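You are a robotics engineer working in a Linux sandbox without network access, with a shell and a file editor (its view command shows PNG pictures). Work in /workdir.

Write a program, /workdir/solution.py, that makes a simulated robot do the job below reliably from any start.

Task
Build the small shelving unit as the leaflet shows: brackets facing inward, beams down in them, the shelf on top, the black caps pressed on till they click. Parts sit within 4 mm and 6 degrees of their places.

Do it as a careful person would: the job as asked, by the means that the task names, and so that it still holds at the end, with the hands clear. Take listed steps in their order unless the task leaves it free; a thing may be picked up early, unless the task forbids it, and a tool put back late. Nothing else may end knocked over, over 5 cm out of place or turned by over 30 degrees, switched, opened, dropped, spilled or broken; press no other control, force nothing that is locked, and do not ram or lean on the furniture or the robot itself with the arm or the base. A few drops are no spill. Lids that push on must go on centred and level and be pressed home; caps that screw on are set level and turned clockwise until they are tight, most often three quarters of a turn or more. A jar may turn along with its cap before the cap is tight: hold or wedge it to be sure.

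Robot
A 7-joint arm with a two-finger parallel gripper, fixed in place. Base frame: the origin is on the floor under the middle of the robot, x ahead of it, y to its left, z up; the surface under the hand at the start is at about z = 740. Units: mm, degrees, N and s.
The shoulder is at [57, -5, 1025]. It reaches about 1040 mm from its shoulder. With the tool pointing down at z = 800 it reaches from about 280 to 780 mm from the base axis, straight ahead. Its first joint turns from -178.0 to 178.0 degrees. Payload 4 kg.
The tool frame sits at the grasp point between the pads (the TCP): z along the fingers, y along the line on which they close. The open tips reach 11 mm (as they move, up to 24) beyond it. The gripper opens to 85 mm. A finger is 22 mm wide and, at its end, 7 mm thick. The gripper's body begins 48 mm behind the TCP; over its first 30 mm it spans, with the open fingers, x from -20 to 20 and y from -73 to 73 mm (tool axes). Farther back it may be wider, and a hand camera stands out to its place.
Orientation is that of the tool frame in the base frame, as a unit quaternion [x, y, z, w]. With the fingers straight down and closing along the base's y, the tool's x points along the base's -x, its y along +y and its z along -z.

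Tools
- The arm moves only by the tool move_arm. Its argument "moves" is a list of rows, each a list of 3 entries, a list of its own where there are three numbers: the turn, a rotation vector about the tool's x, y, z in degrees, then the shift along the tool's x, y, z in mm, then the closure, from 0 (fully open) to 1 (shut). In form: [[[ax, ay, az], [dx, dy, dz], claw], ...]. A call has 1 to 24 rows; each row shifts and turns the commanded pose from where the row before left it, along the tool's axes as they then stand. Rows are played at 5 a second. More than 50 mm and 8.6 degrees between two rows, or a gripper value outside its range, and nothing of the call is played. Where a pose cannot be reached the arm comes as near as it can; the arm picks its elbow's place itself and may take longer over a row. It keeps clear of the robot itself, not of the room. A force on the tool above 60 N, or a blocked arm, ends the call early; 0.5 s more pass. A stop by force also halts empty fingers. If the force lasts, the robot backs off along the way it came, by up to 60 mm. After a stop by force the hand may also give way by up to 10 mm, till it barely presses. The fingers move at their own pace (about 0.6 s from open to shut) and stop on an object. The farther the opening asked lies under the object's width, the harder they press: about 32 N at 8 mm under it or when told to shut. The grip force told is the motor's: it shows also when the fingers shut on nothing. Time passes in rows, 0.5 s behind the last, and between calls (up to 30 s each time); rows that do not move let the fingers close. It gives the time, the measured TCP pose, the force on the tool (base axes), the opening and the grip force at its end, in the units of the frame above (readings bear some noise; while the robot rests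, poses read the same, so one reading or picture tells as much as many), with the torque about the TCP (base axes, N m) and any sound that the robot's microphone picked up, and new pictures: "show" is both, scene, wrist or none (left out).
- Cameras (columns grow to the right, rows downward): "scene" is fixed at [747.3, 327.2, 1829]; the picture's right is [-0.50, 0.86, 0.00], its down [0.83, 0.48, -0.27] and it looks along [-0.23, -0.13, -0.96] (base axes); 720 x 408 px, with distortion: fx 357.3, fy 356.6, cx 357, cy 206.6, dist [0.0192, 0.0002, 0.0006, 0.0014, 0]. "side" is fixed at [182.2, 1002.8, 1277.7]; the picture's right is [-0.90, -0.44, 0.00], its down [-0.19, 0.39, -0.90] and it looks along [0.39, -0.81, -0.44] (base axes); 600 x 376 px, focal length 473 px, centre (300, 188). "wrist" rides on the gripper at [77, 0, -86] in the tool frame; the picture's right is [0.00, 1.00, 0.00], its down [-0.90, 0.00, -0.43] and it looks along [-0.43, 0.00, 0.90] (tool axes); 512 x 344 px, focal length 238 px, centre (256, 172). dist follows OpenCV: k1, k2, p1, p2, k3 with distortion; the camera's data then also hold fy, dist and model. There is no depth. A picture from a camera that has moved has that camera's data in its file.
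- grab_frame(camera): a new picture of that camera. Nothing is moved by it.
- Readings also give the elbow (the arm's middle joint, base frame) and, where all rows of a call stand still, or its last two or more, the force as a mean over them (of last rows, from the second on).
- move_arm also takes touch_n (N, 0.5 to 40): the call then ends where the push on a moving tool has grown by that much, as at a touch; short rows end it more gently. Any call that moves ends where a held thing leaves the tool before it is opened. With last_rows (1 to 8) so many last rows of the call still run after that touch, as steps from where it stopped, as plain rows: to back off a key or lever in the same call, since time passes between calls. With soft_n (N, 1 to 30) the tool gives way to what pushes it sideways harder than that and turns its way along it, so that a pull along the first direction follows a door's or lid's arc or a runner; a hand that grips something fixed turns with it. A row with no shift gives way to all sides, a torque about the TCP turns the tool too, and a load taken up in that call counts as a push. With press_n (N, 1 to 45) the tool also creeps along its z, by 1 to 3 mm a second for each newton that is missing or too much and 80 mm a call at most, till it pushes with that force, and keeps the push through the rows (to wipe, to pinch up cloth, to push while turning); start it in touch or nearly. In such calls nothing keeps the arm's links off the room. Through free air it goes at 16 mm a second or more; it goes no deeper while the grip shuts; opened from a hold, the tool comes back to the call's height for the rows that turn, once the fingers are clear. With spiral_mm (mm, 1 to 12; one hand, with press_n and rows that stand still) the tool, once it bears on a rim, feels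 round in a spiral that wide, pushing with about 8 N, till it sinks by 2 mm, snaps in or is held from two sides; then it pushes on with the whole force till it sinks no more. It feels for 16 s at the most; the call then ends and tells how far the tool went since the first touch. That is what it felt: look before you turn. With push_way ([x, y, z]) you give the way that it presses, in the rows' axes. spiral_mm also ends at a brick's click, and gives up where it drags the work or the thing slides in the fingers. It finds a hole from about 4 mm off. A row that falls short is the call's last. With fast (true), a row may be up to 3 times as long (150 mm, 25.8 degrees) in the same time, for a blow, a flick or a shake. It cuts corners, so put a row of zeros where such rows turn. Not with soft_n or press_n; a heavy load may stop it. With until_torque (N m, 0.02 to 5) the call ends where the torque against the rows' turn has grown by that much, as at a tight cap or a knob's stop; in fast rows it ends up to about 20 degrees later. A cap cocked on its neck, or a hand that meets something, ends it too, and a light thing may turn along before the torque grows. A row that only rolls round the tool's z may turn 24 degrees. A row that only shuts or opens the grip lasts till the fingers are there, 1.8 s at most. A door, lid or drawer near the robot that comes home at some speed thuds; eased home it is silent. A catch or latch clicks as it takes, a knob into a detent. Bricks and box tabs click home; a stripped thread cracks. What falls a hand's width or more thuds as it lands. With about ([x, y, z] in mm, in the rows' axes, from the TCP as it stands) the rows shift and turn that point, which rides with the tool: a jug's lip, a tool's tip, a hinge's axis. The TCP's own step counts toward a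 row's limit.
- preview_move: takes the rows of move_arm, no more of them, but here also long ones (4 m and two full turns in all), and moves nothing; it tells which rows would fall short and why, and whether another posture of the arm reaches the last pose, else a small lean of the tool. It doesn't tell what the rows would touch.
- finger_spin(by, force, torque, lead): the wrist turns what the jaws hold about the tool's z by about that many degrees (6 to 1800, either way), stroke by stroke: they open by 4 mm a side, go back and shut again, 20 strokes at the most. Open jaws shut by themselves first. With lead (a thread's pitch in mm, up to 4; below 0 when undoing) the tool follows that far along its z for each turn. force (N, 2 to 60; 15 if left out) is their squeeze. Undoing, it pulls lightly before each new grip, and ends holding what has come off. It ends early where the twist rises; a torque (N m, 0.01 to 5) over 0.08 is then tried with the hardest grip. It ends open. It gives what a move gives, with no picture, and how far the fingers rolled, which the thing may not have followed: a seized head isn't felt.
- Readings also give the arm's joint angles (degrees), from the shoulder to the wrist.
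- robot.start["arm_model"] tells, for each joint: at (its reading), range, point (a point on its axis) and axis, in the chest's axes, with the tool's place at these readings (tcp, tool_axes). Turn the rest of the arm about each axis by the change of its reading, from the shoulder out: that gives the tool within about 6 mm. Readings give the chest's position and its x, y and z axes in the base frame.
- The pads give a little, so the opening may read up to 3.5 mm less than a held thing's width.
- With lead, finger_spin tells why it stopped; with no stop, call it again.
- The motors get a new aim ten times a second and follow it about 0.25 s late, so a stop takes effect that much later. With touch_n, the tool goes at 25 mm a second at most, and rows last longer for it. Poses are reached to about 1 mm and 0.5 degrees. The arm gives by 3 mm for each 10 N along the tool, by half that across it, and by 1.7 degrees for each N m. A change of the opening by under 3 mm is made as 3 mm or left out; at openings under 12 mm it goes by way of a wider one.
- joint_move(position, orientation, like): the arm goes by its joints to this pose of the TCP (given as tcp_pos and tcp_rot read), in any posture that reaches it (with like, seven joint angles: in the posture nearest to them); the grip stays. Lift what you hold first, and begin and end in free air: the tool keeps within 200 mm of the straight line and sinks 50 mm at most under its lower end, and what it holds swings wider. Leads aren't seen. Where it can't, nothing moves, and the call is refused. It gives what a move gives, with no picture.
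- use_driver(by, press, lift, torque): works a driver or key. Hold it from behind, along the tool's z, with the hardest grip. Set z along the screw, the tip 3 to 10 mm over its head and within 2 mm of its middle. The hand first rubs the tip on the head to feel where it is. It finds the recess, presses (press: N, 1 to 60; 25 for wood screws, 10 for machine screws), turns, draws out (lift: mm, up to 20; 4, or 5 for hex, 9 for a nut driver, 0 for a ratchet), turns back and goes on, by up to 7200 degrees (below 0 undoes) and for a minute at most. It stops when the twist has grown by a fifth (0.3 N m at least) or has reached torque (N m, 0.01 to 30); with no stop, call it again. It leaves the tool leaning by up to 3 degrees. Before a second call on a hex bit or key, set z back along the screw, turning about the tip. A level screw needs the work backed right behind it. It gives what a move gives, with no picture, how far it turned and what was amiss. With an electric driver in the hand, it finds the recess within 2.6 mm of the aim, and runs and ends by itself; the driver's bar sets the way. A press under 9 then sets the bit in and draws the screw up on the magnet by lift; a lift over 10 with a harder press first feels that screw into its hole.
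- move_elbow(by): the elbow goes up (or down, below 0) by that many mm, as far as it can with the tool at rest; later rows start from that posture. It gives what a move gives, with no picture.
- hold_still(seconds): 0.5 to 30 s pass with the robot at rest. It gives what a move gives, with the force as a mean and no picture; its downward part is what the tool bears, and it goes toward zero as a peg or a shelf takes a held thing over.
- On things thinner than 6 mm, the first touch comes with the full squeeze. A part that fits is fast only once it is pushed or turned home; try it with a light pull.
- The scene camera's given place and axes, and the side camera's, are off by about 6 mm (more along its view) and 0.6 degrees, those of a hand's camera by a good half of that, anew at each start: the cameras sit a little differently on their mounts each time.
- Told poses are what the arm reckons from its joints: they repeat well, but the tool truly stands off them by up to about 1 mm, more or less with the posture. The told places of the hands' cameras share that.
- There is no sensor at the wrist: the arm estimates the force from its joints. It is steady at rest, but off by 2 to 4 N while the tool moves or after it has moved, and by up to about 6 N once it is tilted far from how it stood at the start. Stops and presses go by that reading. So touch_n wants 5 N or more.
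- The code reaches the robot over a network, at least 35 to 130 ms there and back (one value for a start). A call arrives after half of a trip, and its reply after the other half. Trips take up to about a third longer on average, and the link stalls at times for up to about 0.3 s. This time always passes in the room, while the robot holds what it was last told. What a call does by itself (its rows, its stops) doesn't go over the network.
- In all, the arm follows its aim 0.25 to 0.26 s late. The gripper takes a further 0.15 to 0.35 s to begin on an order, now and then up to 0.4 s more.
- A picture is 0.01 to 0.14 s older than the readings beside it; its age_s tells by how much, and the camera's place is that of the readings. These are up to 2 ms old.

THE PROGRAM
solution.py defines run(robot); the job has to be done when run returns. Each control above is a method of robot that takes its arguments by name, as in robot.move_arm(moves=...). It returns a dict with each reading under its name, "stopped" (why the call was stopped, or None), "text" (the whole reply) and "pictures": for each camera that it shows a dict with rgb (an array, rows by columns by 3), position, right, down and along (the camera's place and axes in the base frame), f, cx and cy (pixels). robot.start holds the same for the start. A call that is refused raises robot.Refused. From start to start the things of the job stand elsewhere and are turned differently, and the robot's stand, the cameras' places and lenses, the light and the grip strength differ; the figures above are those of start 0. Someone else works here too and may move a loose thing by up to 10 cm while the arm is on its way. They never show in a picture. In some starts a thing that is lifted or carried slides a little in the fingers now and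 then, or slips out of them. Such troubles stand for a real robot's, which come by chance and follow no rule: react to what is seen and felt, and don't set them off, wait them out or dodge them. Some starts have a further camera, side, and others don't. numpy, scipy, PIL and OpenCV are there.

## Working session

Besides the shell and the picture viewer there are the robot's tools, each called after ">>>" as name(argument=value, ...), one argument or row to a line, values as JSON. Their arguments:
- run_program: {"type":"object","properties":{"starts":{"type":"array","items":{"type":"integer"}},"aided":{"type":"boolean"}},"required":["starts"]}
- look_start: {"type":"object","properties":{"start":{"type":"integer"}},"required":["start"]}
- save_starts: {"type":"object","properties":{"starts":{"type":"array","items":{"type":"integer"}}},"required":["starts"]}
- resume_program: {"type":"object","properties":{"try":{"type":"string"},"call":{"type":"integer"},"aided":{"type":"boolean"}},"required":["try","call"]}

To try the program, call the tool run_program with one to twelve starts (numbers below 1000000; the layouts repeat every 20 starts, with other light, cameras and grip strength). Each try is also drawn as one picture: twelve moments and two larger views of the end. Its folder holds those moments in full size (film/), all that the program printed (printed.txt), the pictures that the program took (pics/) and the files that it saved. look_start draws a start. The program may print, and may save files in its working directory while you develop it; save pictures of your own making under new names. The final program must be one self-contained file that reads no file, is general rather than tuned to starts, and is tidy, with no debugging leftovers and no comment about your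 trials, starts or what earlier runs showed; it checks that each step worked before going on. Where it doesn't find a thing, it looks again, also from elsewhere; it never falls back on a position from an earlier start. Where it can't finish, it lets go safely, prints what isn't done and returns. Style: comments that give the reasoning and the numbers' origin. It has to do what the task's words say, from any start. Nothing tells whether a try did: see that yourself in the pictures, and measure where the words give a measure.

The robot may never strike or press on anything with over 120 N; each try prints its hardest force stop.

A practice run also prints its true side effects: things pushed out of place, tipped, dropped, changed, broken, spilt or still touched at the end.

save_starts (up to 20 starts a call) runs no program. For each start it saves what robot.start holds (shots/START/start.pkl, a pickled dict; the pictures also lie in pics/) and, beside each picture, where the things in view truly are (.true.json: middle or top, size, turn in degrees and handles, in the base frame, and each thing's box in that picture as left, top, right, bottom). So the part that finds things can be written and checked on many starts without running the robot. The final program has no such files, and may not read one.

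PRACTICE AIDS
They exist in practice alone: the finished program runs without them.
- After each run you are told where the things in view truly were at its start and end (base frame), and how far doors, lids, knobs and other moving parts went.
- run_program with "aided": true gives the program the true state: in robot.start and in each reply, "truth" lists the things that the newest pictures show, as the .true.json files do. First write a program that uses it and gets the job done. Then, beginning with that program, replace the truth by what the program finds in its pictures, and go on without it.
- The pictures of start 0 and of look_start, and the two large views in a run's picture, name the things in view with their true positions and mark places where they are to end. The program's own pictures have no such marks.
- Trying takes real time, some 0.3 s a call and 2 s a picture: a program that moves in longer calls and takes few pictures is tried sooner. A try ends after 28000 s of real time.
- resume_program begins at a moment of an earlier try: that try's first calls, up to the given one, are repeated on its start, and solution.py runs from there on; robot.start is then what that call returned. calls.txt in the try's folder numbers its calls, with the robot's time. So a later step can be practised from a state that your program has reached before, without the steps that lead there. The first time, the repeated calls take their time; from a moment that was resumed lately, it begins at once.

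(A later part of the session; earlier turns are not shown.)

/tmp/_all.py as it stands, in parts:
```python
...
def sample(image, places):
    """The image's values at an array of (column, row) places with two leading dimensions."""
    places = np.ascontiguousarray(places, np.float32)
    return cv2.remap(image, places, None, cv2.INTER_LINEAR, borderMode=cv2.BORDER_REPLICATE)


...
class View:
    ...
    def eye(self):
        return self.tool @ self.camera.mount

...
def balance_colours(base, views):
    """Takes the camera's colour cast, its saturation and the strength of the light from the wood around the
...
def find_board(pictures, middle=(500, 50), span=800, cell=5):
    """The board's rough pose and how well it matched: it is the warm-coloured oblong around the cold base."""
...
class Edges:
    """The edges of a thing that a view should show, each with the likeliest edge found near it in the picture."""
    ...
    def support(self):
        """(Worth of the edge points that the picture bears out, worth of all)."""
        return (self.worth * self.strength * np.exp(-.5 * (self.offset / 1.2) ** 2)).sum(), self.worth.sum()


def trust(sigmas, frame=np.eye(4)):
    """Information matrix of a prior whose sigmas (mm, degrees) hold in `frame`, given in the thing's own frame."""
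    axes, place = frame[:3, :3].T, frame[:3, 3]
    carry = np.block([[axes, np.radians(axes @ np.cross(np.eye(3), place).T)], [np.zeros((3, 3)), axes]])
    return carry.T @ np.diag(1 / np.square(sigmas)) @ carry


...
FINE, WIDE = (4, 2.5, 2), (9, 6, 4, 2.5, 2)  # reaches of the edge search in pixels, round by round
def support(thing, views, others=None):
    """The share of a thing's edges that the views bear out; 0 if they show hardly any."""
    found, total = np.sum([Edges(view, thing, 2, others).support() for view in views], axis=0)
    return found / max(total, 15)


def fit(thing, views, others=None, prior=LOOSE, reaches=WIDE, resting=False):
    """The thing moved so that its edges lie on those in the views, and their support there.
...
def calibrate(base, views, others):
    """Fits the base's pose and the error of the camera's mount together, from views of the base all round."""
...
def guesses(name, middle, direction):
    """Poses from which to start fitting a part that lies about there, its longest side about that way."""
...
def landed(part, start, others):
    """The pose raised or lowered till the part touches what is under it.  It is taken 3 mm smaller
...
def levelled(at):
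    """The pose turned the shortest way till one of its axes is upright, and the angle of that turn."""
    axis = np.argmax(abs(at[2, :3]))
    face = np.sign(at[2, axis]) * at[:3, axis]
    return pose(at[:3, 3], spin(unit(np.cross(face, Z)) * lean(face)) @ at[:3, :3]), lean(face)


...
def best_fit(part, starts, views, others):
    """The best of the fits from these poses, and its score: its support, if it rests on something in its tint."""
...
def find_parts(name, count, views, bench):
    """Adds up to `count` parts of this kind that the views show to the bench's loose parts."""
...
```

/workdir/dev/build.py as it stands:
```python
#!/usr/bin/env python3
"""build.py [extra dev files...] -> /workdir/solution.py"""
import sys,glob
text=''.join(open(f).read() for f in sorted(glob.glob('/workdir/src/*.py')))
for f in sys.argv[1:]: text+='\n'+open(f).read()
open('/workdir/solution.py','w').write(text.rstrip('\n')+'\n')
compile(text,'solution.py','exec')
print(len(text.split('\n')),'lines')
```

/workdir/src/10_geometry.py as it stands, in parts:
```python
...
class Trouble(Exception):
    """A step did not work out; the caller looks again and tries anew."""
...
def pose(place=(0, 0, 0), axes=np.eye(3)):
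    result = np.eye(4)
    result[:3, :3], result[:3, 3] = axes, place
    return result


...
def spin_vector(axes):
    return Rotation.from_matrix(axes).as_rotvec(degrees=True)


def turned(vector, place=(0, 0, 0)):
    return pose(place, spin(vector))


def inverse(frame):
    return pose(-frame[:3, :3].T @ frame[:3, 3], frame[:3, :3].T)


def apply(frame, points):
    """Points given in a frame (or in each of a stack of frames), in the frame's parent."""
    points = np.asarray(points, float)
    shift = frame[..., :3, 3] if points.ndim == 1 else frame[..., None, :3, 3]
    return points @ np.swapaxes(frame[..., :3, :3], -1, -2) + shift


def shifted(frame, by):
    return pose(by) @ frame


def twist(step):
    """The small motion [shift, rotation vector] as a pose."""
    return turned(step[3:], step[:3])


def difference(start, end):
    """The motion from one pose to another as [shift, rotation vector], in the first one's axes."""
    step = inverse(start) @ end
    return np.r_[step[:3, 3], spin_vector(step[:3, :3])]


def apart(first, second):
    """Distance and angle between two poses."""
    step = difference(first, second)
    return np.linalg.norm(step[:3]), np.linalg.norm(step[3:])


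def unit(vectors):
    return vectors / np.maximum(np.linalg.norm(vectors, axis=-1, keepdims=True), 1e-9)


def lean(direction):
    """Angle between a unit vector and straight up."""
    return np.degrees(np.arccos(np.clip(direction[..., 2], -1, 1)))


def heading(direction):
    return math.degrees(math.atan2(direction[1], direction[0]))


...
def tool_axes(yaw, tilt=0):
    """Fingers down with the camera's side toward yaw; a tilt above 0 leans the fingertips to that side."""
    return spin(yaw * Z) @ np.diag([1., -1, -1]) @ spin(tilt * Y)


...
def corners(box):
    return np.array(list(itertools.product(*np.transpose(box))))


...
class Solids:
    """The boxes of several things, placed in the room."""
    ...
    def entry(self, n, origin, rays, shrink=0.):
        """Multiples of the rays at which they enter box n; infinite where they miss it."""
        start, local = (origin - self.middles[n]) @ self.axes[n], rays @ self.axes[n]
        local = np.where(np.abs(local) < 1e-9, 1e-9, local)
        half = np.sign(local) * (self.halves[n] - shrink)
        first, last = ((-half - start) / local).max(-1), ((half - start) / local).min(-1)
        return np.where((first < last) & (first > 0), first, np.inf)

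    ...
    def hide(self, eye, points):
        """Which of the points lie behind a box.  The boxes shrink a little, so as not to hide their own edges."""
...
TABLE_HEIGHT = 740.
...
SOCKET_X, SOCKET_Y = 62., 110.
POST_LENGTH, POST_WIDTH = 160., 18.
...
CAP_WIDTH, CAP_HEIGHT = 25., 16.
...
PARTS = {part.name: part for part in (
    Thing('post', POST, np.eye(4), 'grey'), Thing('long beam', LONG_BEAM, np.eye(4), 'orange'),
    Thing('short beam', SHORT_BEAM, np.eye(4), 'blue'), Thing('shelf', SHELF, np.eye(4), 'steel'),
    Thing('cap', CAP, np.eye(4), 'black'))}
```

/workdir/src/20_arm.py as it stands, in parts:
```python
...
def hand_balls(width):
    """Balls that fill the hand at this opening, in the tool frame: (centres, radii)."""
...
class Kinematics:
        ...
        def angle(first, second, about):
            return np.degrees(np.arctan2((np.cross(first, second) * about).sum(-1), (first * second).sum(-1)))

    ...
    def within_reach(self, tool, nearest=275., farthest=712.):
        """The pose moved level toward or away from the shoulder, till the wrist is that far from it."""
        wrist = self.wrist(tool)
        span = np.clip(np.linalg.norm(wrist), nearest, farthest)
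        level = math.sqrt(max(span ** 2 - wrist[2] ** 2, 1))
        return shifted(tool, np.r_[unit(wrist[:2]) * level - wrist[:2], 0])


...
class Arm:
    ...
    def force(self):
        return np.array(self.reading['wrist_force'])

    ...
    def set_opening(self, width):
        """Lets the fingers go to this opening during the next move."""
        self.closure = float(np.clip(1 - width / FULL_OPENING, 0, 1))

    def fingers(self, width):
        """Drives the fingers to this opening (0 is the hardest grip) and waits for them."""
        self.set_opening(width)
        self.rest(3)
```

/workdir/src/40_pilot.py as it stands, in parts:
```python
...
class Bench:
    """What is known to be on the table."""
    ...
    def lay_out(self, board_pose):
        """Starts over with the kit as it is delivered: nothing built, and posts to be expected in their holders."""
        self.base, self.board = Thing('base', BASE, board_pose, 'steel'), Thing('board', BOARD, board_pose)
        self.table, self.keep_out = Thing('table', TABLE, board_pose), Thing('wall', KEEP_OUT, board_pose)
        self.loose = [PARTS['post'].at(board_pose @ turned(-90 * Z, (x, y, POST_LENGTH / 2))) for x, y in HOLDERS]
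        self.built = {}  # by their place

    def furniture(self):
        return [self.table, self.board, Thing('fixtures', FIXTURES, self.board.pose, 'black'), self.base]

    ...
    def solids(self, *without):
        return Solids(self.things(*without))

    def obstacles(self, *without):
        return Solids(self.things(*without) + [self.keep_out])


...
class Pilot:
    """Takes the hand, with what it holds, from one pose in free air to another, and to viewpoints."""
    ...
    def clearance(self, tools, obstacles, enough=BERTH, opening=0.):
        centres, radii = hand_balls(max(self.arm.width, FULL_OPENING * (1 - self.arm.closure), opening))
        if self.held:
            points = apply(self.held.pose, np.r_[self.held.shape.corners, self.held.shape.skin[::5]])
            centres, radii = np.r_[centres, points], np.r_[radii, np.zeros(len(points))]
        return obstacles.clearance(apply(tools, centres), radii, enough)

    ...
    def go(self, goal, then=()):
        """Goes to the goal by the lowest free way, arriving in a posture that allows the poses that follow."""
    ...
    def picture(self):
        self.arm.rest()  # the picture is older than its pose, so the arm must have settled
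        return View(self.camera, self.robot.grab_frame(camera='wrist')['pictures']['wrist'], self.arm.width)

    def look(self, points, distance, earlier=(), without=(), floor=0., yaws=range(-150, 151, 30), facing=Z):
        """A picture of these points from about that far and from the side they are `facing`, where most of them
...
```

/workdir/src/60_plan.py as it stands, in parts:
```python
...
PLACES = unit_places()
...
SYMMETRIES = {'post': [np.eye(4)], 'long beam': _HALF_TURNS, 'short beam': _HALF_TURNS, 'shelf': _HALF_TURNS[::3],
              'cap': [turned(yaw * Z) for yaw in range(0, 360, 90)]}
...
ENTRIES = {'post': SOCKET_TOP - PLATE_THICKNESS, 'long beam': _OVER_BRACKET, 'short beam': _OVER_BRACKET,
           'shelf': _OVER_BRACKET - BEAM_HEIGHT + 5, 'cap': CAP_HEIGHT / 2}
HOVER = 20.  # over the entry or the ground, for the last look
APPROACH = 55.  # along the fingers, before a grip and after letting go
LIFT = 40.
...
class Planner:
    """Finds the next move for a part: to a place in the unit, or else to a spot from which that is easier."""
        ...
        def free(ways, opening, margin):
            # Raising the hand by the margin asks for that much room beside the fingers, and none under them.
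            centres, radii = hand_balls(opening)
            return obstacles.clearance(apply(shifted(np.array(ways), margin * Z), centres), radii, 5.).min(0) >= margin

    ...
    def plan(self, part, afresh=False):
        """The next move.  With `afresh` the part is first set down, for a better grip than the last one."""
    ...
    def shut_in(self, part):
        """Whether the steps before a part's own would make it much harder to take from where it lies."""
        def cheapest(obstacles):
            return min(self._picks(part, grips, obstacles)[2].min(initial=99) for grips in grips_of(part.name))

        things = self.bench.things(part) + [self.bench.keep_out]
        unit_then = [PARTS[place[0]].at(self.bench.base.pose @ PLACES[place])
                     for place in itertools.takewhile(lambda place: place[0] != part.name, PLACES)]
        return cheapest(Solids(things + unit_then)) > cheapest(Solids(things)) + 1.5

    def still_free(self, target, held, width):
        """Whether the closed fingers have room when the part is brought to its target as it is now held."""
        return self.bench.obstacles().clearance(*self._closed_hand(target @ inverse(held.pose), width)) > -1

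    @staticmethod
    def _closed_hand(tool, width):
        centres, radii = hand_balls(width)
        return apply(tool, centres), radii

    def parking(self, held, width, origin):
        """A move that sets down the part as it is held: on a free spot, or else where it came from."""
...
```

```bash
cd /workdir; python3 - <<'EOF'
def sub(f,a,b,n=1):
    s=open(f).read(); assert a in s,(f,a); open(f,'w').write(s.replace(a,b,n))
f='src/60_plan.py'
sub(f,'''        things = self.bench.things(part) + [self.bench.keep_out]
        unit_then = [PARTS[place[0]].at(self.bench.base.pose @ PLACES[place])
                     for place in itertools.takewhile(lambda place: place[0] != part.name, PLACES)]
''','''        earlier = list(itertools.takewhile(lambda name: name != part.name, PARTS))
        things = [thing for thing in self.bench.things(part) if thing.name not in earlier] + [self.bench.keep_out]
        unit_then = [PARTS[name].at(self.bench.base.pose @ at) for (name, _), at in PLACES.items() if name in earlier]
''')
sub(f,'''        return self.bench.obstacles().clearance(*self._closed_hand(target @ inverse(held.pose), width)) > -1

    @staticmethod
    def _closed_hand(tool, width):
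        centres, radii = hand_balls(width)
        return apply(tool, centres), radii
''','''        centres, radii = hand_balls(width)
        return self.bench.obstacles().clearance(apply(target @ inverse(held.pose), centres), radii) > -1
''')
EOF
cat > src/70_lookout.py <<'EOF'
# ---------------------------------------------------------------- keeping track of things

HIGH = TABLE_HEIGHT + 245  # the hand passes 55 mm over the tallest thing there can be, a capped post
LOW = TABLE_HEIGHT + 65  # ... and over whatever lies flat


def outline(thing):
    return apply(thing.pose, thing.shape.corners[:8])


def worst_gap(shape, first, second):
    """How far a shape's corners lie apart between two poses, at the most."""
    return np.linalg.norm(apply(first, shape.corners[:8]) - apply(second, shape.corners[:8]), axis=1).max()


def hollowness(cap, side, view, others):
    """How clearly a view shows the rim of a hollow in the cap's face toward `side` z; None if it shows too little."""
    middle = apply(cap.pose, side * CAP_HEIGHT / 2 * Z)
    slant = unit(view.eye[:3, 3] - middle) @ cap.pose[:3, 2] * side
    grid = np.stack(np.broadcast_arrays(np.arange(-11., 11.1, .5)[:, None], np.arange(-11., 11.1, .5),
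                                        side * CAP_HEIGHT / 2), -1)
    points = apply(cap.pose, grid.reshape(-1, 3))
    pixels = view.pixels(points)
    shown = view.camera.free(view.sight, pixels) & ~others.hide(view.eye[:3, 3], points)
    if slant < .45 or shown.mean() < .9:
        return None
    patch = np.log(sample(view.smooth.mean(2), pixels.reshape(45, 45, 2)) + 10)
    walls = [np.rot90(patch, n)[:, 8:-8].mean(1) for n in range(4)]
    return np.mean([wall[:4].max() - wall[5:10].min() for wall in walls])


class Lookout:
    """Keeps the bench's record of things true, by looking."""

    # The board's thirds, and what lies around them: (x, y) of their middles.
    NEAR = [(0, -300), (0, 0), (0, 300)]
    FAR = [(220, -330), (220, -50), (-120, -460), (-120, 0), (-120, 420)]

    def __init__(self, robot, pilot):
        self.robot, self.pilot, self.bench = robot, pilot, pilot.bench
        self.overviews = collections.defaultdict(list)  # by zone

    def locate_base(self):
        """Finds the base from the board's rough place, and calibrates the camera on it."""
        pilot, bench = self.pilot, self.bench
        for yaw in (0, 60, -60, 120, -120):
            view = pilot.look(outline(bench.base), 330, without=[bench.base], floor=HIGH, yaws=[yaw])
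            # The scene camera tells the place to some 20 mm; a fit finds home from about 10.
            base, share = max((fit(bench.base.at(shifted(bench.base.pose, (x, y, 0))), [view], None,
                                   trust([20, 20, 3, .3, .3, 5]), (9, 6, 4, 3))
                               for x, y in itertools.product(range(-30, 31, 15), repeat=2)), key=lambda entry: entry[1])
            if share > .58:
                break
            bench.lay_out(find_board([self.robot.grab_frame(camera=name)['pictures'][name]
                                      for name in ('scene', 'wrist')])[0])
        else:
            raise Trouble('the base was not found')
        bench.lay_out(base.pose)
        views = [view]
        for yaws in ((-90, -120), (90, 120), (-30, -60), (30, 60)):
            views.append(pilot.look(outline(bench.base), 330, views, [bench.base], HIGH, yaws))
        bench.lay_out(calibrate(bench.base, views, bench.solids(bench.base))[0].pose)
        balance_colours(bench.base, views)
        self.overviews[0, 0] = views[:]
        # From far, a shift of the camera looks much like a turn; near views tell the two apart.
        middle = apply(bench.base.pose, 85 * Z)
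        for yaw in (120, 40, -40, -120):
            pilot.go(pose(middle, tool_axes(heading(middle) + yaw)))
            views.append(pilot.picture())
        bench.lay_out(calibrate(bench.base, views, bench.solids(bench.base))[0].pose)

    def missing(self, name):
        known = [thing for thing in self.bench.things() if thing.name == name]
        return sum(place[0] == name for place in PLACES) - len(known)

    def survey(self, zones, views=()):
        """Looks for the parts whose whereabouts are not known, each time from new viewpoints."""
        views = list(views)
        for zone in zones:
            points = apply(self.bench.board.pose, [(zone[0] + x, zone[1] + y, 20)
                                                   for x in (-180, -60, 60, 180) for y in (-150, 0, 150)])
            earlier = self.overviews[zone]
            for _ in range(3):
                earlier.append(self.pilot.look(points, 380, earlier[-4:], floor=HIGH))
            views += earlier[-3:]
        for name in ('post', 'shelf', 'long beam', 'short beam', 'cap'):  # large ones first, as they hide the others
            if self.missing(name):
                find_parts(name, self.missing(name), views, self.bench)

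    def inspect(self, part):
        """Takes a close look at a part from two sides and updates its pose.  Returns the views."""
        views = []
        for _ in range(2):
            distance = {'cap': 150, 'short beam': 170}.get(part.name, 200)
            views.append(self.pilot.look(outline(part), distance, views, [part], LOW))
        longest = part.pose[:3, np.argmax(np.diff(part.shape.boxes[0], axis=0))]
        found, score = best_fit(part, [part.pose] + guesses(part.name, part.pose[:3, 3], longest), views,
                                self.bench.solids(part))
        if score < .3:
            self.bench.forget(part)
            raise Trouble(f'the {part.name} is not where it was')
        part.pose = found.pose
        if part.name == 'cap':
            self._tell_sides(part, views)
        return views

    def _tell_sides(self, cap, views):
        """A cap's outline is the same either way up, so its faces have to tell where it is open."""
        others = self.bench.solids(cap)
        for _ in range(3):
            seen = [(side, hollowness(cap, side, view, others)) for view in views for side in (1, -1)]
            votes = [side * np.clip(value - .1, -.1, .1) for side, value in seen if value is not None]
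            if votes:
                if sum(votes) > 0:
                    cap.pose = cap.pose @ turned(180 * X)
                return
            face = cap.pose[:3, 2] * (1 if len(views) % 2 else -1)
            views.append(self.pilot.look(outline(cap), 150, (), [cap], LOW, facing=unit(face + .3 * Z)))
        raise Trouble("the cap's faces cannot be seen")

    def confirm(self, part, views):
        """Refines a part's pose with a last, near view; trouble if that does not show it there any more."""
        others = self.bench.solids(part)
        found = fit(part, views, others, trust([3, 3, 3, 4, 4, 4]), FINE, resting=True)[0]
        borne_out, shown = Edges(views[-1], found, 2, others).support()
        if shown > 15 and borne_out < .2 * shown:
            raise Trouble(f'the {part.name} has moved')
        flat, tilt = levelled(found.pose)
        part.pose = landed(part, flat, others) if tilt < 3 and levelled(part.pose)[1] < .5 else found.pose

    def see_held(self, view):
        """Updates how the part sits in the hand.  The pads leave it free to slide and turn between them only."""
        held = self.pilot.held
        prior = trust([6, .5, 6, 1, 8, 1], inverse(held.pose))

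        def tried(slide):
            found, share = fit(held.at(view.tool @ twist(slide) @ held.pose), [view], None, prior, (6, 4, 2.5, 2))
            return found, share - np.linalg.norm(slide) / 400

        found, share = tried(np.zeros(6))
        if share < .6:
            slides = itertools.product((-6, 0, 6), [0], (-5, 0, 5, 10), [0], (-24, -12, -5, 0, 5, 12, 24), [0])
            found, share = max((tried(np.array(slide, float)) for slide in slides), key=lambda entry: entry[1])
        if share < .2:
            raise Trouble(f'the {held.name} does not show in the hand')
        held.pose = inverse(view.tool) @ found.pose

    def seat(self, place, view):
        """A place's true pose, from what the view shows of the base or of the posts that are to carry the part."""
        bench, held = self.bench, self.pilot.held

        def refit(thing, prior):
            others = Solids(bench.things(thing) + ([held.at(view.tool @ held.pose)] if held else []))
            return fit(thing, [view], others, prior, (6, 4, 2.5, 2))[0].pose

        if place[0] == 'post':
            return refit(bench.base, trust([1.5, 1.5, .5, .1, .1, .3])) @ PLACES[place]
        nominal = bench.base.pose @ PLACES[place]
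        reach = PARTS[place[0]].shape.boxes[0, 1, :2] + POST_WIDTH
        planned, seen = [], []
        for n in range(4):
            point = apply(inverse(nominal) @ bench.base.pose @ PLACES['post', n], 0 * Z)
            if (abs(point[:2]) < reach).all():  # a post has play in its socket, and sways about its foot
                post = refit(bench.built['post', n], trust([1, 1, .5, .6, .6, 2], pose(-POST_LENGTH / 2 * Z)))
                planned.append(point[0] + 1j * point[1])
                seen.append(apply(inverse(nominal) @ post, -point[2] * Z)[:2] @ [1, 1j])
        planned, seen = np.array(planned), np.array(seen)
        turn = np.angle(((seen - seen.mean()) * planned.conj()).sum(), deg=True) if len(seen) > 1 else 0
        return nominal @ turned(turn * Z, (seen.mean().real, seen.mean().imag, 0))

    def in_place(self, place, at):
        """Whether a part at this pose sits in its place, to three quarters of the 4 mm and 6 degrees allowed."""
        nominal = self.bench.base.pose @ PLACES[place]
        gaps = [apart(nominal @ symmetry, at) for symmetry in SYMMETRIES[place[0]]]
        return any(distance < 3 and angle < 4.5 for distance, angle in gaps)

    def check(self, place, views):
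        """Makes sure that a part sits in its place.  If the views leave doubt, it is inspected."""
        part = self.bench.built[place]
        others = self.bench.solids(part)
        found, share = fit(part, views, others, trust([2, 2, 2, 2, 2, 2]), (6, 4, 2.5, 2))
        if share > .3 and self.in_place(place, found.pose):
            return
        self.inspect(part)
        if not self.in_place(place, part.pose):
            self.bench.loose.append(self.bench.built.pop(place))
            raise Trouble(f'the {part.name} is not in its place')

    def audit(self):
        """Checks all that is built, in views from around the unit."""
        points = apply(self.bench.base.pose, [(x * (SOCKET_X + 12), y * (SOCKET_Y + 12), z)
                                              for x, y in CORNERS for z in (115, 175)])
        views = []
        for side in (X, Y, -X, -Y):
            views.append(self.pilot.look(points, 260, views, self.bench.built.values(), HIGH, facing=unit(side + .6 * Z)))
        for place in list(self.bench.built):
            self.check(place, views)


EOF
cat > src/80_work.py <<'EOF'
# ---------------------------------------------------------------- the work

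TOUCH = 7.  # N; the force reading is off by up to 4 N while the tool moves


def way_in(name):
    """The poses, relative to its place, through which a part is let down from over its entry.
    Beams and shelf have half a mm of play between the posts, and the shelf's lips one around the beams.
    So one end goes in first with 2.5 mm to spare and is then moved over, to make room for the other."""
    def one_end_first(axis, half, rim, depth, away):
        tilt = math.degrees((depth + 4) / (2 * half)) * np.cross(Z, axis)
        return [turned(tilt * share, axis * aside * away + height * Z) for share, aside, height in (
            (1, 2.5, rim + depth / 2 + 6), (1, 2.5, rim + 2 - depth / 2), (1, -1.5, rim + 2 - depth / 2),
            (0, -1.5, rim - depth), (0, 0, rim - depth))]

    if name == 'shelf':
        return one_end_first(Y, 100, ENTRIES[name] - 2, 7, -1) + one_end_first(X, 70, 5, 3.5, 1)
    if 'beam' in name:
        return one_end_first(X, PARTS[name].shape.boxes[0, 1, 0], ENTRIES[name], 5, -1)
    return []


class Builder:
    """Moves the parts, one at a time."""

    def __init__(self, robot):
        self.bench = Bench(find_board([robot.start['pictures']['scene']])[0])
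        self.pilot = Pilot(robot, self.bench)
        self.arm, self.lookout = self.pilot.arm, Lookout(robot, self.pilot)
        self.planner = Planner(self.bench, self.pilot.kinematics)
        self.origin = None  # where the held part was taken from
        self.setbacks = collections.Counter()  # by part

    def _corrected(self, view):
        """The tool stands some tenths of a mm off its aim.  Gives the aim that brings it to a pose near this view's."""
        shift, turn = self.arm.aim[:3, 3] - view.tool[:3, 3], view.tool[:3, :3].T @ self.arm.aim[:3, :3]
        return lambda tool: shifted(tool, shift) @ pose(axes=turn)

    def take(self, part, move, views):
        pilot, arm = self.pilot, self.arm
        tool = part.pose @ move.grip
        arm.set_opening(move.opening)
        pilot.go(tool @ pose(-APPROACH * Z), then=[tool, shifted(tool, LIFT * Z)])
        views = views + [pilot.picture()]
        self.lookout.confirm(part, views)
        tool = part.pose @ move.grip
        goal = self._corrected(views[-1])(tool)
        arm.move(goal @ pose(-(APPROACH - 10) * Z))
        arm.move(goal, step=5, touch=TOUCH + 1)
        reached = apart(tool, arm.pose)[0] < 3
        if reached:
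            arm.fingers(0)
        if not reached or abs(arm.width - move.width) > 3.5:
            self.planner.failed.append(tool)
            arm.fingers(move.opening)
            arm.move(goal @ pose(-APPROACH * Z))
            raise Trouble(f'the fingers did not get hold of the {part.name}')
        self.bench.forget(part)
        part.pose, pilot.held, self.origin = inverse(arm.pose) @ part.pose, part, part.pose
        part.pose = pose(-part.pose[1, 3] * Y * (part.name != 'shelf')) @ part.pose
        if arm.move(shifted(arm.aim, LIFT * Z), step=10, touch=25):
            raise Trouble(f'the {part.name} is stuck')
        self.lookout.see_held(pilot.picture())

    def _line_up(self, move, height, offset):
        """Brings the held part over its target by eye.  Gives the target, and the aim for any pose of the part."""
        held, target = self.pilot.held, move.target
        for _ in range(4):
            view = self.pilot.picture()
            self.lookout.see_held(view)
            if move.place:
                nominal = self.bench.base.pose @ PLACES[move.place]
                target = self.lookout.seat(move.place, view) @ pose(offset) @ inverse(nominal) @ move.target
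            if not self.planner.still_free(target, held, move.width):
                raise Trouble(f'the {held.name} has slid too far in the fingers')
            corrected, hover = self._corrected(view), shifted(target, height * Z)
            if worst_gap(held.shape, view.tool @ held.pose, hover) < 1.2:
                break
            self.arm.move(corrected(hover @ inverse(held.pose)))
        return target, lambda at, grip=inverse(held.pose): corrected(at @ grip)

    def _let_go(self, opening):
        arm = self.arm
        arm.move(shifted(arm.aim, max(arm.pose[2, 3] - arm.aim[2, 3], 0) * Z), pressing=True)
        arm.fingers(opening)
        self.pilot.held = None
        arm.move(arm.aim @ pose(-APPROACH * Z), step=20)

    def _hover(self, move, height):
        tool = move.target @ inverse(self.pilot.held.pose)
        self.pilot.go(shifted(tool, height * Z), then=[tool, tool @ pose(-APPROACH * Z)])

    def set_down(self, move):
        part = self.pilot.held
        self._hover(move, HOVER)
        target, aim = self._line_up(move, HOVER, 0 * X)
        self.arm.move(aim(shifted(target, 8 * Z)), aim(shifted(target, -1.5 * Z)), step=3, touch=TOUCH)
        part.pose = self.arm.pose @ part.pose
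        self.bench.loose.append(part)
        self._let_go(move.release)

    def fit_in(self, move):
        pilot, arm, part = self.pilot, self.arm, self.pilot.held
        height = ENTRIES[part.name] + HOVER
        nominal = self.bench.base.pose @ PLACES[move.place]
        symmetry = inverse(nominal) @ move.target
        self._hover(move, height)
        for offset in (0 * X, 0 * X, Y, -Y, X, -X):
            target, aim = self._line_up(move, height, offset)
            steps = [pose((ENTRIES[part.name] + 12) * Z)] + way_in(part.name)
            # The arm cuts corners, so it stays at each of them for a row.
            path = [aim(target @ inverse(symmetry) @ step @ symmetry) for step in steps for _ in range(2)]
            arm.move(*path, aim(shifted(target, -6 * Z)), step=4, touch=TOUCH)
            if part.name == 'cap' and abs(self._height_over(target)) < 5.5:
                self._press_home(26)
            view = pilot.picture()
            self.lookout.see_held(view)
            rises = apply(view.tool @ part.pose, part.shape.corners[:8]) - apply(target, part.shape.corners[:8])
            if abs(rises[:, 2]).max() < 3.2:
                break
            arm.move(shifted(arm.aim, (height - self._height_over(target)) * Z), step=8, touch=20)
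        else:
            raise Trouble(f'the {part.name} does not go in')
        part.pose = target
        self.bench.built[move.place] = part
        self._let_go(move.release)
        self.lookout.check(move.place, [pilot.picture()])

    def _height_over(self, target):
        return (self.arm.pose @ self.pilot.held.pose)[2, 3] - target[2, 3]

    def _press_home(self, most):
        """Pushes down by about 4 N a step till there is a click, or the force is that high.  Tells if it clicked."""
        arm, clicks = self.arm, self.arm.clicks
        for _ in range(12):
            if arm.clicks > clicks or arm.force[2] > most:
                break
            arm.move(shifted(arm.aim, -2.5 * Z), pressing=True)
        arm.move(shifted(arm.aim, (arm.pose[2, 3] - arm.aim[2, 3]) * Z), pressing=True)
        return arm.clicks > clicks

    def handle(self, part, afresh=False):
        """Puts a part in, by way of as many stops as it needs.  With `afresh`, it is only moved to a free spot."""
        for _ in range(5):
            views = self.lookout.inspect(part)
            move = self.planner.plan(part, afresh)
            self.take(part, move, views)
            if move.place:
                return self.fit_in(move)
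            self.set_down(move)
            if afresh:
                return None
        raise Trouble(f'the {part.name} does not come to lie as it should')

    def free_hand(self):
        """Puts down whatever is still held, and rises clear of the work."""
        arm, pilot = self.arm, self.pilot
        if pilot.held and arm.width > 4:
            self.set_down(self.planner.parking(pilot.held, arm.width, self.origin))
        pilot.held = None
        pilot.go(pilot.kinematics.within_reach(shifted(arm.aim, max(HIGH + 40 - arm.aim[2, 3], 0) * Z)))

    def open_places(self):
        return [place for place in PLACES if place not in self.bench.built]

    def step(self):
        """Does the next thing in the leaflet's order."""
        bench, lookout, name = self.bench, self.lookout, self.open_places()[0][0]
        for zones in (lookout.NEAR, lookout.NEAR + lookout.FAR):
            if lookout.missing(name):
                lookout.survey(zones)
        shut_in = [part for part in bench.loose if not bench.built and not self.setbacks[part] and self.planner.shut_in(part)]
        parts = shut_in or [part for part in bench.loose if part.name == name]
        if not parts:
            raise Trouble(f'no {name} was found')
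        part = min(parts, key=lambda part: (self.setbacks[part], apart(part.pose, bench.base.pose)[0]))
        self.setbacks[part] += 1
        self.handle(part, afresh=bool(shut_in))

    def build(self):
        self.lookout.locate_base()
        self.lookout.survey(self.lookout.NEAR[::2], self.lookout.overviews[0, 0])
        troubles, shaken = 0, False
        while troubles < 15:
            try:
                if shaken:
                    self.free_hand()
                    if self.bench.built:
                        self.lookout.audit()
                    shaken = False
                if not self.open_places():
                    self.lookout.audit()
                    return
                self.step()
            except Trouble as trouble:
                print(f'Trying anew: {trouble}.')
                troubles, shaken = troubles + 1, True


def run(robot):
    builder = Builder(robot)
    for stage in (builder.build, builder.free_hand):
        try:
            stage()
        except Trouble as trouble:
            print(f'Stopped: {trouble}.')
    left = collections.Counter(name for name, _ in builder.open_places())
    print('Not done: ' + ', '.join(f'{count} x {name}' for name, count in left.items()) if left else 'The unit is built.')
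EOF
python3 - <<'EOF'
def sub(f,a,b,n=1):
    s=open(f).read(); assert a in s,(f,a); open(f,'w').write(s.replace(a,b,n))
sub('/workdir/src/40_pilot.py','''    def furniture(self):''','''    def forget(self, part):
        self.loose = [other for other in self.loose if other is not part]
        self.built = {place: other for place, other in self.built.items() if other is not part}

    def furniture(self):''')
EOF
cat > dev/rec.py <<'EOF'
# ---- dev recorder
import pickle,time,traceback,sys as _sys
_run=run
def run(robot):
    np.set_printoptions(precision=1,suppress=True,linewidth=200)
    out=open('log.txt','w'); views=[]; events=[]; state={'b':None,'truth':{}, 'calls':0}
    def L(*a): print('%6.1f #%d v%d'%(state['b'].arm.reading['t'] if state['b'] else 0,state['calls'],len(views)),*a,file=out); out.flush()
    def rel(T):
        b=state['b'].bench; T=inverse(b.base.pose)@T
        return '%s x%s z%s'%(T[:3,3].round(1),np.array2string(T[:3,0],precision=2),np.array2string(T[:3,2],precision=2))
    def wrap(cls,name,post):
        f=getattr(cls,name)
        def g(*a,**k):
            try: r=f(*a,**k)
            except Trouble as e:
                L('  !',name,e); raise
            post(r,*a,**k); return r
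        setattr(cls,name,g)
    def pre(cls,name,fn):
        f=getattr(cls,name)
        def g(*a,**k):
            fn(*a,**k); return f(*a,**k)
        setattr(cls,name,g)
    class R:
        def __getattr__(s,n):
            f=getattr(robot,n)
            if n in('start','Refused'): return f
            def g(**k):
                r=f(**k); state['calls']+=1
                if n=='grab_frame' and k['camera']=='wrist':
                    p=dict(r['pictures']['wrist']); p['rgb']=cv2.imencode('.png',p['rgb'])[1]
                    b=state['b']; h=b.pilot.held
                    views.append(dict(picture=p,width=b.arm.width,truth=r.get('truth'),held=h and (h.name,h.pose.copy()),base=b.bench.base.pose,board=b.bench.board.pose,
                        loose=[(t.name,t.pose.copy()) for t in b.bench.loose],built={k:t.pose.copy() for k,t in b.bench.built.items()},caller=[fr.name for fr in traceback.extract_stack()[-9:-1] if fr.name!='g']))
                elif n!='grab_frame':
                    if r['stopped'] or r.get('heard'): L('    robot:',(r['stopped'] or '').split(';')[0][:70],r.get('heard'),'F',r['wrist_force'],'w',r['gripper_width'])
                return r
            return g
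    def truth_of(name,T):
        tr=views[-1]['truth'] if views else None
        tr=[t for t in tr or [] if t['name'].endswith(name) and t['name']!='shelving base']
        if not tr: return ''
        sh=PARTS[name].shape.corners; c=apply(T,(sh.min(0)+sh.max(0))/2)
        t=min(tr,key=lambda t:np.linalg.norm(c-t['centre'])); return '| err %s tilt %s yaw %s'%((c-t['centre']).round(1),t['tilt'],t['yaw'])
    last={}
    _bf=best_fit
    def bf(*a):
        r=_bf(*a); last['score']=r[1]; return r
    globals()['best_fit']=bf
    _fit=fit
    def ft(*a,**k):
        r=_fit(*a,**k); last.setdefault('fits',[]).append(r[1]); return r
    globals()['fit']=ft
    _ho=hollowness
    def ho(cap,side,view,others):
        r=_ho(cap,side,view,others)
        if r is not None: L('    hollow side %d (up %.1f): %.3f'%(side,side*cap.pose[2,2],r))
        return r
    globals()['hollowness']=ho
    def fits(): return np.array2string(np.array(last.pop('fits',[0])[-4:]),precision=2)
    def clear(*a,**k): last.pop('fits',None)
    pre(Builder,'build',lambda s: state.update(b=s))
    wrap(Lookout,'locate_base',lambda r,s: L('base',s.bench.base.pose[:3,3],round(heading(s.bench.base.pose[:3,0]),2),'cam',np.array2string(difference(np.eye(4),s.pilot.camera.error),precision=2)))
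    wrap(Lookout,'survey',lambda r,s,*a: L('survey',[(t.name[:5],*apply(inverse(s.bench.base.pose),t.pose[:3,3]).round().astype(int).tolist()) for t in s.bench.loose],'missing',{n:s.missing(n) for n in PARTS if s.missing(n)}))
    pre(Builder,'handle',lambda s,p,afresh=False: L('==',p.name,'afresh' if afresh else ''))
    wrap(Lookout,'inspect',lambda r,s,p: L('  inspect',p.name,'%.2f'%last['score'],rel(p.pose),truth_of(p.name,p.pose)))
    wrap(Planner,'plan',lambda m,s,p,*a: L('  plan',m.place,'lean %d>%d c%.1f open+%d/%d'%(lean(-(p.pose@m.grip)[:3,2]),lean(-(m.target@m.grip)[:3,2]),m.cost,m.opening-m.width,m.release-m.width),'grip',m.grip[:3,3],'' if m.place else rel(m.target)))
    def conf(s,p,v): last['before']=p.pose; clear()
    pre(Lookout,'confirm',conf)
    wrap(Lookout,'confirm',lambda r,s,p,v: L('  confirm',difference(last['before'],p.pose),'last view',np.round(Edges(v[-1],p,2,s.bench.solids(p)).support(),0),truth_of(p.name,p.pose)))
    def sh(s,v): last['before']=s.pilot.held.pose; clear()
    pre(Lookout,'see_held',sh)
    def shp(r,s,v):
        h=s.pilot.held; n=len(last['fits']); D=h.pose@inverse(last['before'])
        L('  held %.2f%s moved'%(max(last['fits']),'*' if n>1 else ''),np.r_[D[:3,3],spin_vector(D[:3,:3])],'w %.1f F'%s.pilot.arm.width,s.pilot.arm.force,truth_of(h.name,v.tool@h.pose))
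    wrap(Lookout,'see_held',shp)
    pre(Lookout,'seat',clear)
    def seatp(r,s,place,v):
        h=s.pilot.held; 
        L('  seat',fits(),difference(s.bench.base.pose@PLACES[place],r)[[0,1,2,5]],'part',apply(inverse(r),(v.tool@h.pose)[:3,3]) if h else '')
    wrap(Lookout,'seat',seatp)
    wrap(Builder,'_height_over',lambda r,s,t: L('    height %.1f'%r,'F',s.arm.force))
    wrap(Builder,'_press_home',lambda r,s,m: L('    pressed',r,'F',s.arm.force))
    pre(Builder,'_let_go',lambda s,o: L('  let go'))
    pre(Lookout,'check',clear)
    wrap(Lookout,'check',lambda r,s,place,v: L('  check',place,fits(),truth_of(place[0],s.bench.built[place].pose)))
    pre(Lookout,'audit',lambda s: L('audit'))
    pre(Builder,'free_hand',lambda s: L('free hand'))
    if '_dev_setup' in globals(): _dev_setup(L,state,wrap,pre)
    try: _run(R())
    except Exception:
        L(traceback.format_exc()); print(traceback.format_exc()[-600:])
    finally:
        L('end cpu %.0f'%time.process_time())
        s={k:v for k,v in robot.start.items()}
        pickle.dump(dict(start=s,views=views),open('data.pkl','wb'))
EOF
python3 dev/build.py dev/rec.py
```

```text
1808 lines
```

>>> run_program(
  starts=[17],
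  aided=true,
)

```text
start 17: the program ran to its end; ended at 1001 s after 507 calls; force stops 0; side effects: none; picture: runs/011_start17/film.png
truly, at the start (base frame, mm): shelving post middle [664.0, -136.0, 829.0], turned -90.0 degrees; shelving post middle [664.0, -192.0, 829.0], turned -90.0 degrees; shelving post middle [664.0, -248.0, 829.0], turned -90.0 degrees; shelving post middle [664.0, -304.0, 829.0], turned -90.0 degrees; long beam middle [588.0, -215.0, 760.0], turned -90.0 degrees; long beam middle [541.0, -215.0, 760.0], turned -90.0 degrees; short beam middle [495.0, -215.0, 760.0], turned -90.0 degrees; short beam middle [470.0, -327.0, 760.0], turned -1.0 degrees; steel shelf middle [613.0, 330.0, 776.0], turned -90.0 degrees; post cap middle [513.0, 439.0, 757.0], turned 28.0 degrees; post cap middle [448.0, 421.0, 757.0], turned 65.0 degrees; post cap middle [437.0, 314.0, 757.0], turned 39.0 degrees; post cap middle [692.0, 81.0, 757.0], turned -12.0 degrees; shelving base middle [563.0, 60.0, 766.0], turned -90.0 degrees; shelving kit board middle [563.0, 60.0, 751.0], turned -90.0 degrees
truly, at the end (base frame, mm): shelving post middle [661.0, -69.0, 829.0], turned -39.0 degrees; shelving post middle [619.0, 164.0, 837.0], turned -180.0 degrees; shelving post middle [507.0, 165.0, 837.0], turned -90.0 degrees; shelving post middle [620.0, -45.0, 837.0], turned 90.0 degrees; long beam middle [588.0, -215.0, 760.0], turned -90.0 degrees; long beam middle [541.0, -215.0, 760.0], turned -90.0 degrees; short beam middle [495.0, -215.0, 760.0], turned -90.0 degrees; short beam middle [470.0, -327.0, 760.0], turned -1.0 degrees; steel shelf middle [613.0, 330.0, 776.0], turned -90.0 degrees; post cap middle [513.0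, 439.0, 757.0], turned 28.0 degrees; post cap middle [448.0, 421.0, 757.0], turned 65.0 degrees; post cap middle [437.0, 314.0, 757.0], turned 39.0 degrees; post cap middle [398.0, -447.0, 748.0], turned -32.0 degrees; shelving leaflet middle [875.0, 294.0, 873.0], turned -100.0 degrees; shelving base middle [563.0, 60.0, 766.0], turned -90.0 degrees; shelving kit board middle [563.0, 60.0, 751.0], turned -90.0 degrees
Trying anew: joint move stopped.
Trying anew: no grip on the post can be reached.
Trying anew: no grip on the post can be reached.
Trying anew: no grip on the post can be reached.
Trying anew: no grip on the post can be reached.
Trying anew: no grip on the post can be reached.
Trying anew: no grip on the post can be reached.
Trying anew: no grip on the post can be reached.
Trying anew: no grip on the post can be reached.
Trying anew: no grip on the post can be reached.
Trying anew: no grip on the post can be reached.
Trying anew: no grip on the post can be reached.
Trying anew: no grip on the post can be reached.
Trying anew: no grip on the post can be reached.
Trying anew: no grip on the post can be reached.
Not done: 1 x post, 2 x long beam, 2 x short beam, 1 x shelf, 4 x cap
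```

```bash
cd /workdir; head -110 runs/011_start17/log.txt | cut -c1-200
```

```text
  45.5 #27 v9 base [563.   60.4 749.6] 0.12 cam [-1.66  1.76  4.48 -0.1  -0.   -0.27]
  68.0 #46 v15 survey [('post', 95, -190, 80), ('post', 95, -246, 80), ('post', 95, -302, 80), ('post', 95, -358, 80), ('shelf', 50, 270, 14), ('long ', 25, -275, 11), ('long ', -23, -275, 11), ('shor
  68.0 #46 v15 == cap afresh
 105.3 #54 v17     hollow side 1 (up 1.0): 0.022
 105.3 #54 v17     hollow side 1 (up 1.0): 0.158
 105.3 #54 v17   inspect cap 0.86 [129.   20.5   8. ] x[ 0.98 -0.2   0.  ] z[-0.  0.  1.] | err [-0.   0.2  0.6] tilt 0 yaw -12.0
 105.3 #54 v17   plan None lean 0>0 c2.8 open+22/22 grip [-0.  0. 18.] [-160. -510.   -1.] x[ 0.87 -0.5  -0.  ] z[-0.  0.  1.]
 124.5 #59 v18   confirm [-0.1  0.   0.  -0.  -0.  -0.2] last view [47. 75.] | err [-0.1  0.2  0.6] tilt 0 yaw -12.0
 132.5 #65 v19   held 0.57* moved [-5.6  0.   5.3  0.   0.2 -0. ] w 24.8 F [-1.2  0.6 -0.3] | err [ 5.  -1.  -4.9] tilt 0 yaw -11.0
 153.7 #70 v20   held 0.50* moved [-0.5  0.   0.   0.   0.8 -0. ] w 24.8 F [-0.8 -1.4  0.3] | err [ 4.3 -2.3 -4.9] tilt 1 yaw -30.0
 156.2 #71 v20   let go
 159.9 #74 v20 == post 
 173.4 #80 v22   inspect post 0.76 [  94.8 -189.7   80. ] x[ 0.01 -1.    0.  ] z[-0.  0.  1.] | err [-0.3  1.4  0.6] tilt 0 yaw -90.0
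 173.4 #80 v22   plan ('post', 0) lean 0>0 c1.0 open+22/22 grip [ 0.   0.  67.9] 
 178.9 #83 v23   confirm [ 0.2 -0.2  0.   0.  -0.  -0.3] last view [69. 81.] | err [-0.5  1.2  0.6] tilt 0 yaw -90.0
 186.8 #89 v24   held 0.85 moved [-0.2  0.1 -0.7  0.   0.1  0. ] w 18.1 F [-0.8  0.3 -2.3] | err [0.3 0.4 1.5] tilt 0 yaw -90.0
 188.8 #91 v24     robot: the held thing left the tool thud F [-0.1, 0.9, -0.6] w 0.0
 193.1 #91 v24 free hand
 260.1 #119 v33 survey [('post', 95, -246, 80), ('post', 95, -302, 80), ('post', 95, -358, 80), ('shelf', 50, 270, 14), ('long ', 25, -275, 11), ('long ', -23, -275, 11), ('short', -94, -387, 11), ('s
 260.1 #119 v33 == post 
 286.2 #128 v35   inspect post 0.37 [206.4 130.1   0. ] x[0. 0. 1.] z[ 0.18  0.98 -0.  ] | err [113.6 258.9 -73.9] tilt 0 yaw -39.0
 286.2 #128 v35   ! plan no grip on the post can be reached
 286.2 #128 v35 free hand
 288.6 #129 v35 == post 
 305.8 #137 v37   inspect post 0.75 [  94.4 -246.4   80. ] x[-0. -1.  0.] z[-0.  0.  1.] | err [-0.6  0.8  0.6] tilt 0 yaw -90.0
 305.8 #137 v37   plan ('post', 0) lean 0>0 c1.0 open+22/22 grip [ 0.   0.  67.9] 
 323.7 #142 v38   confirm [ 0.  0. -0.  0.  0. -0.] last view [67. 80.] | err [-0.6  0.7  0.6] tilt 0 yaw -90.0
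 332.1 #148 v39   held 0.81 moved [-1.   0.2  0.2 -0.3  0.3  0. ] w 18.1 F [-0.7  1.7 -1. ] | err [0.4 0.1 0.4] tilt 0 yaw -90.0
 348.6 #153 v40   held 0.89 moved [ 1.4  0.2 -1.2  0.  -0.4  0.1] w 18.1 F [-0.5 -0.3 -0.3] | err [0.5 0.5 1.8] tilt 1 yaw 180.0
 348.6 #153 v40   seat [0.78] [-0.2  0.2  0.   0.1] part [-0.1 -1.7 47. ]
 350.6 #156 v41   held 0.84 moved [ 0.2  0.1 -0.2  0.1 -0.1  0. ] w 18.1 F [-0.3  0.3 -1. ] | err [0.3 1.  1.5] tilt 0 yaw -180.0
 350.6 #156 v41   seat [0.82] [-0.1  0.2  0.   0.1] part [ 0.1 -0.2 45.8]
 350.6 #157 v41     robot: stopped in row 14: the force on the tool changed by as much as was ask None F [0.8, -0.3, 2.8] w 18.1
 355.2 #159 v42   held 0.70 moved [ 0.4  0.1 -0.4  0.2 -0.4  0.1] w 18.1 F [ 0.9 -0.3  2.8] | err [0.5 0.8 2. ] tilt 0 yaw -180.0
 355.2 #159 v42   let go
 360.0 #164 v43   check ('post', 0) [0.75] | err [0.4 0.8 0.7] tilt 0 yaw -180.0
 360.0 #164 v43 == post 
 373.5 #172 v45   inspect post 0.76 [  94.4 -302.2   80. ] x[-0. -1.  0.] z[-0.  0.  1.] | err [-0.5  0.9  0.6] tilt 0 yaw -90.0
 373.5 #172 v45   plan ('post', 1) lean 0>0 c1.3 open+22/22 grip [ 0.   0.  67.9] 
 391.6 #177 v46   confirm [-0. -0.  0. -0. -0. -0.] last view [67. 80.] | err [-0.5  0.9  0.6] tilt 0 yaw -90.0
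 399.7 #183 v47   held 0.79 moved [-0.1  0.2 -0.7 -0.1  0.   0.1] w 18.1 F [-1.6 -0.4 -1.3] | err [ 0.2 -0.2  1.3] tilt 0 yaw -90.0
 419.7 #188 v48   held 0.80 moved [ 0.3  0.2 -0.4  0.  -0.   0.1] w 18.1 F [-0.6 -1.  -0.8] | err [-0.5  0.2  1.6] tilt 0 yaw -90.0
 419.7 #188 v48   seat [0.8] [-0.1  1.1 -0.1 -0.2] part [-0.3 -2.  46.1]
 421.6 #191 v49   held 0.85 moved [-0.1  0.2  0.1  0.1  0.   0. ] w 18.1 F [-2.4  0.1 -1.4] | err [-0.2  0.6  1.6] tilt 0 yaw -90.0
 421.6 #191 v49   seat [0.81] [-0.1  0.1  0.1 -0.1] part [ 0.2  1.3 45.8]
 423.4 #194 v50   held 0.86 moved [ 0.   0.1 -0.   0.1 -0.   0. ] w 18.1 F [-0.9  0.3 -2.7] | err [-0.9  0.7  1.8] tilt 0 yaw -90.0
 423.4 #194 v50   seat [0.81] [ 0.1  1.8 -0.1 -0.3] part [-0.  -2.  46.2]
 425.3 #197 v51   held 0.88 moved [-0.   0.1  0.   0.1  0.   0. ] w 18.1 F [-1.8  1.1 -1.1] | err [-0.3  0.9  1.5] tilt 0 yaw -90.0
 425.3 #197 v51   seat [0.81] [ 0.1  1.3 -0.1 -0.2] part [-0.2  1.1 46. ]
 426.1 #199 v51     robot: stopped in row 15: the force on the tool changed by as much as was ask None F [0.1, -0.7, 1.2] w 18.1
 430.7 #201 v52   held 0.87 moved [ 1.5  0.1 -1.5  0.1 -1.2  0.1] w 18.1 F [ 0.3 -0.6  1.3] | err [-0.3  0.1  3. ] tilt 0 yaw -90.0
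 430.7 #201 v52   let go
 435.3 #206 v53   check ('post', 1) [0.77] | err [ 0.6 -0.3  0.5] tilt 0 yaw -90.0
 435.3 #206 v53 == post 
 455.6 #214 v55   inspect post 0.79 [  94.4 -358.    80. ] x[-0. -1.  0.] z[-0.  0.  1.] | err [-0.4  1.1  0.6] tilt 0 yaw -90.0
 455.6 #214 v55   plan ('post', 2) lean 0>0 c1.6 open+22/22 grip [ 0.   0.  67.9] 
 459.6 #217 v56   confirm [ 0.  -0.1  0.  -0.   0.   0. ] last view [68. 80.] | err [-0.4  1.1  0.6] tilt 0 yaw -90.0
 467.9 #223 v57   held 0.83 moved [-0.   0.1 -0.7 -0.   0.   0. ] w 18.1 F [ 0.4 -0.2 -2.1] | err [-0.2  0.5  1.5] tilt 0 yaw -90.0
 479.7 #228 v58   held 0.90 moved [ 0.6  0.1  2.3 -0.2 -0.2  0. ] w 18.1 F [-0.2 -0.7  0. ] | err [0.9 0.1 2. ] tilt 0 yaw 90.0
 479.7 #228 v58   seat [0.74] [-0.1  1.8 -0.1 -0.3] part [ 0.1 -2.9 43.5]
 481.7 #231 v59   held 0.94 moved [-0.1  0.   0.1 -0.   0.1 -0. ] w 18.1 F [ 0.  -0.6 -0.1] | err [0.6 0.3 1.5] tilt 1 yaw 91.0
 481.7 #231 v59   seat [0.71] [ 0.1  0.8 -0.  -0.1] part [ 0.1  1.3 46. ]
 483.5 #234 v60   held 0.93 moved [-0. -0.  0. -0. -0. -0.] w 18.1 F [-0.8 -0.5  1.3] | err [0.7 0.1 1.4] tilt 0 yaw 90.0
 483.5 #234 v60   seat [0.76] [-0.   1.9 -0.  -0.3] part [ 0.  -0.8 45.8]
 483.5 #235 v60     robot: stopped in row 14: the force on the tool changed by as much as was ask None F [1.4, -0.1, 1.7] w 18.1
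 488.3 #237 v61   held 0.77 moved [-2.1  0.   1.7  0.2  2.7  0. ] w 18.1 F [1.9 0.5 0.1] | err [ 1.3  0.1 -0. ] tilt 1 yaw 90.0
 488.3 #237 v61   let go
 492.9 #242 v62   check ('post', 2) [0.83] | err [-2.1  1.   0.6] tilt 0 yaw 90.0
 492.9 #242 v62 == post 
 501.7 #248 v64   inspect post 0.51 [206.4 130.3   0. ] x[-0.  0.  1.] z[ 0.18  0.98 -0.  ] | err [155.6  26.2 -81.9] tilt 0 yaw -180.0
 501.7 #248 v64   ! plan no grip on the post can be reached
 501.7 #248 v64 free hand
 504.3 #249 v64 audit
 532.6 #263 v68   check ('post', 0) [0.71] | err [0.4 0.8 0.7] tilt 0 yaw -180.0
 532.6 #263 v68   check ('post', 1) [0.72] | err [ 0.6 -0.3  0.5] tilt 0 yaw -90.0
 532.6 #263 v68   check ('post', 2) [0.73] | err [-2.1  1.   0.6] tilt 0 yaw 90.0
 532.6 #263 v68 == post 
 542.8 #269 v70   inspect post 0.54 [206.9 130.4  11. ] x[ 0.98 -0.17  0.  ] z[ 0.17  0.98 -0.  ] | err [156.1  26.2 -81.9] tilt 0 yaw -180.0
 542.8 #269 v70   ! plan no grip on the post can be reached
 542.8 #269 v70 free hand
 545.4 #270 v70 audit
 573.5 #284 v74   check ('post', 0) [0.74] | err [0.4 0.8 0.7] tilt 0 yaw -180.0
 573.5 #284 v74   check ('post', 1) [0.72] | err [ 0.6 -0.3  0.5] tilt 0 yaw -90.0
 573.5 #284 v74   check ('post', 2) [0.74] | err [-2.1  1.   0.6] tilt 0 yaw 90.0
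 573.5 #284 v74 == post 
 580.7 #290 v76   inspect post 0.55 [206.4 130.    0. ] x[0. 0. 1.] z[ 0.18  0.98 -0.  ] | err [155.6  25.8 -81.9] tilt 0 yaw -180.0
 580.7 #290 v76   ! plan no grip on the post can be reached
 580.7 #290 v76 free hand
 583.8 #291 v76 audit
 610.2 #305 v80   check ('post', 0) [0.72] | err [0.4 0.8 0.7] tilt 0 yaw -180.0
 610.2 #305 v80   check ('post', 1) [0.72] | err [ 0.6 -0.3  0.5] tilt 0 yaw -90.0
 610.2 #305 v80   check ('post', 2) [0.73] | err [-2.1  1.   0.6] tilt 0 yaw 90.0
 610.2 #305 v80 == post 
 620.4 #311 v82   inspect post 0.56 [207.1 130.4  11. ] x[ 0.98 -0.17  0.  ] z[ 0.17  0.98 -0.  ] | err [156.2  26.3 -81.9] tilt 0 yaw -180.0
 620.4 #311 v82   ! plan no grip on the post can be reached
 620.4 #311 v82 free hand
 623.3 #312 v82 audit
 651.4 #326 v86   check ('post', 0) [0.72] | err [0.4 0.8 0.7] tilt 0 yaw -180.0
 651.4 #326 v86   check ('post', 1) [0.72] | err [ 0.6 -0.3  0.5] tilt 0 yaw -90.0
 651.4 #326 v86   check ('post', 2) [0.73] | err [-2.1  1.   0.6] tilt 0 yaw 90.0
 651.4 #326 v86 == post 
 658.5 #332 v88   inspect post 0.54 [206.5 130.2   0. ] x[0. 0. 1.] z[ 0.18  0.98 -0.  ] | err [155.6  26.  -81.9] tilt 0 yaw -180.0
 658.5 #332 v88   ! plan no grip on the post can be reached
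 658.5 #332 v88 free hand
 661.5 #333 v88 audit
 687.8 #347 v92   check ('post', 0) [0.72] | err [0.4 0.8 0.7] tilt 0 yaw -180.0
 687.8 #347 v92   check ('post', 1) [0.72] | err [ 0.6 -0.3  0.5] tilt 0 yaw -90.0
 687.8 #347 v92   check ('post', 2) [0.73] | err [-2.1  1.   0.6] tilt 0 yaw 90.0
 687.8 #347 v92 == post 
 696.5 #353 v94   inspect post 0.55 [206.9 130.2  11. ] x[ 0.98 -0.17  0.  ] z[ 0.17  0.98 -0.  ] | err [156.   26.1 -81.9] tilt 0 yaw -180.0
```

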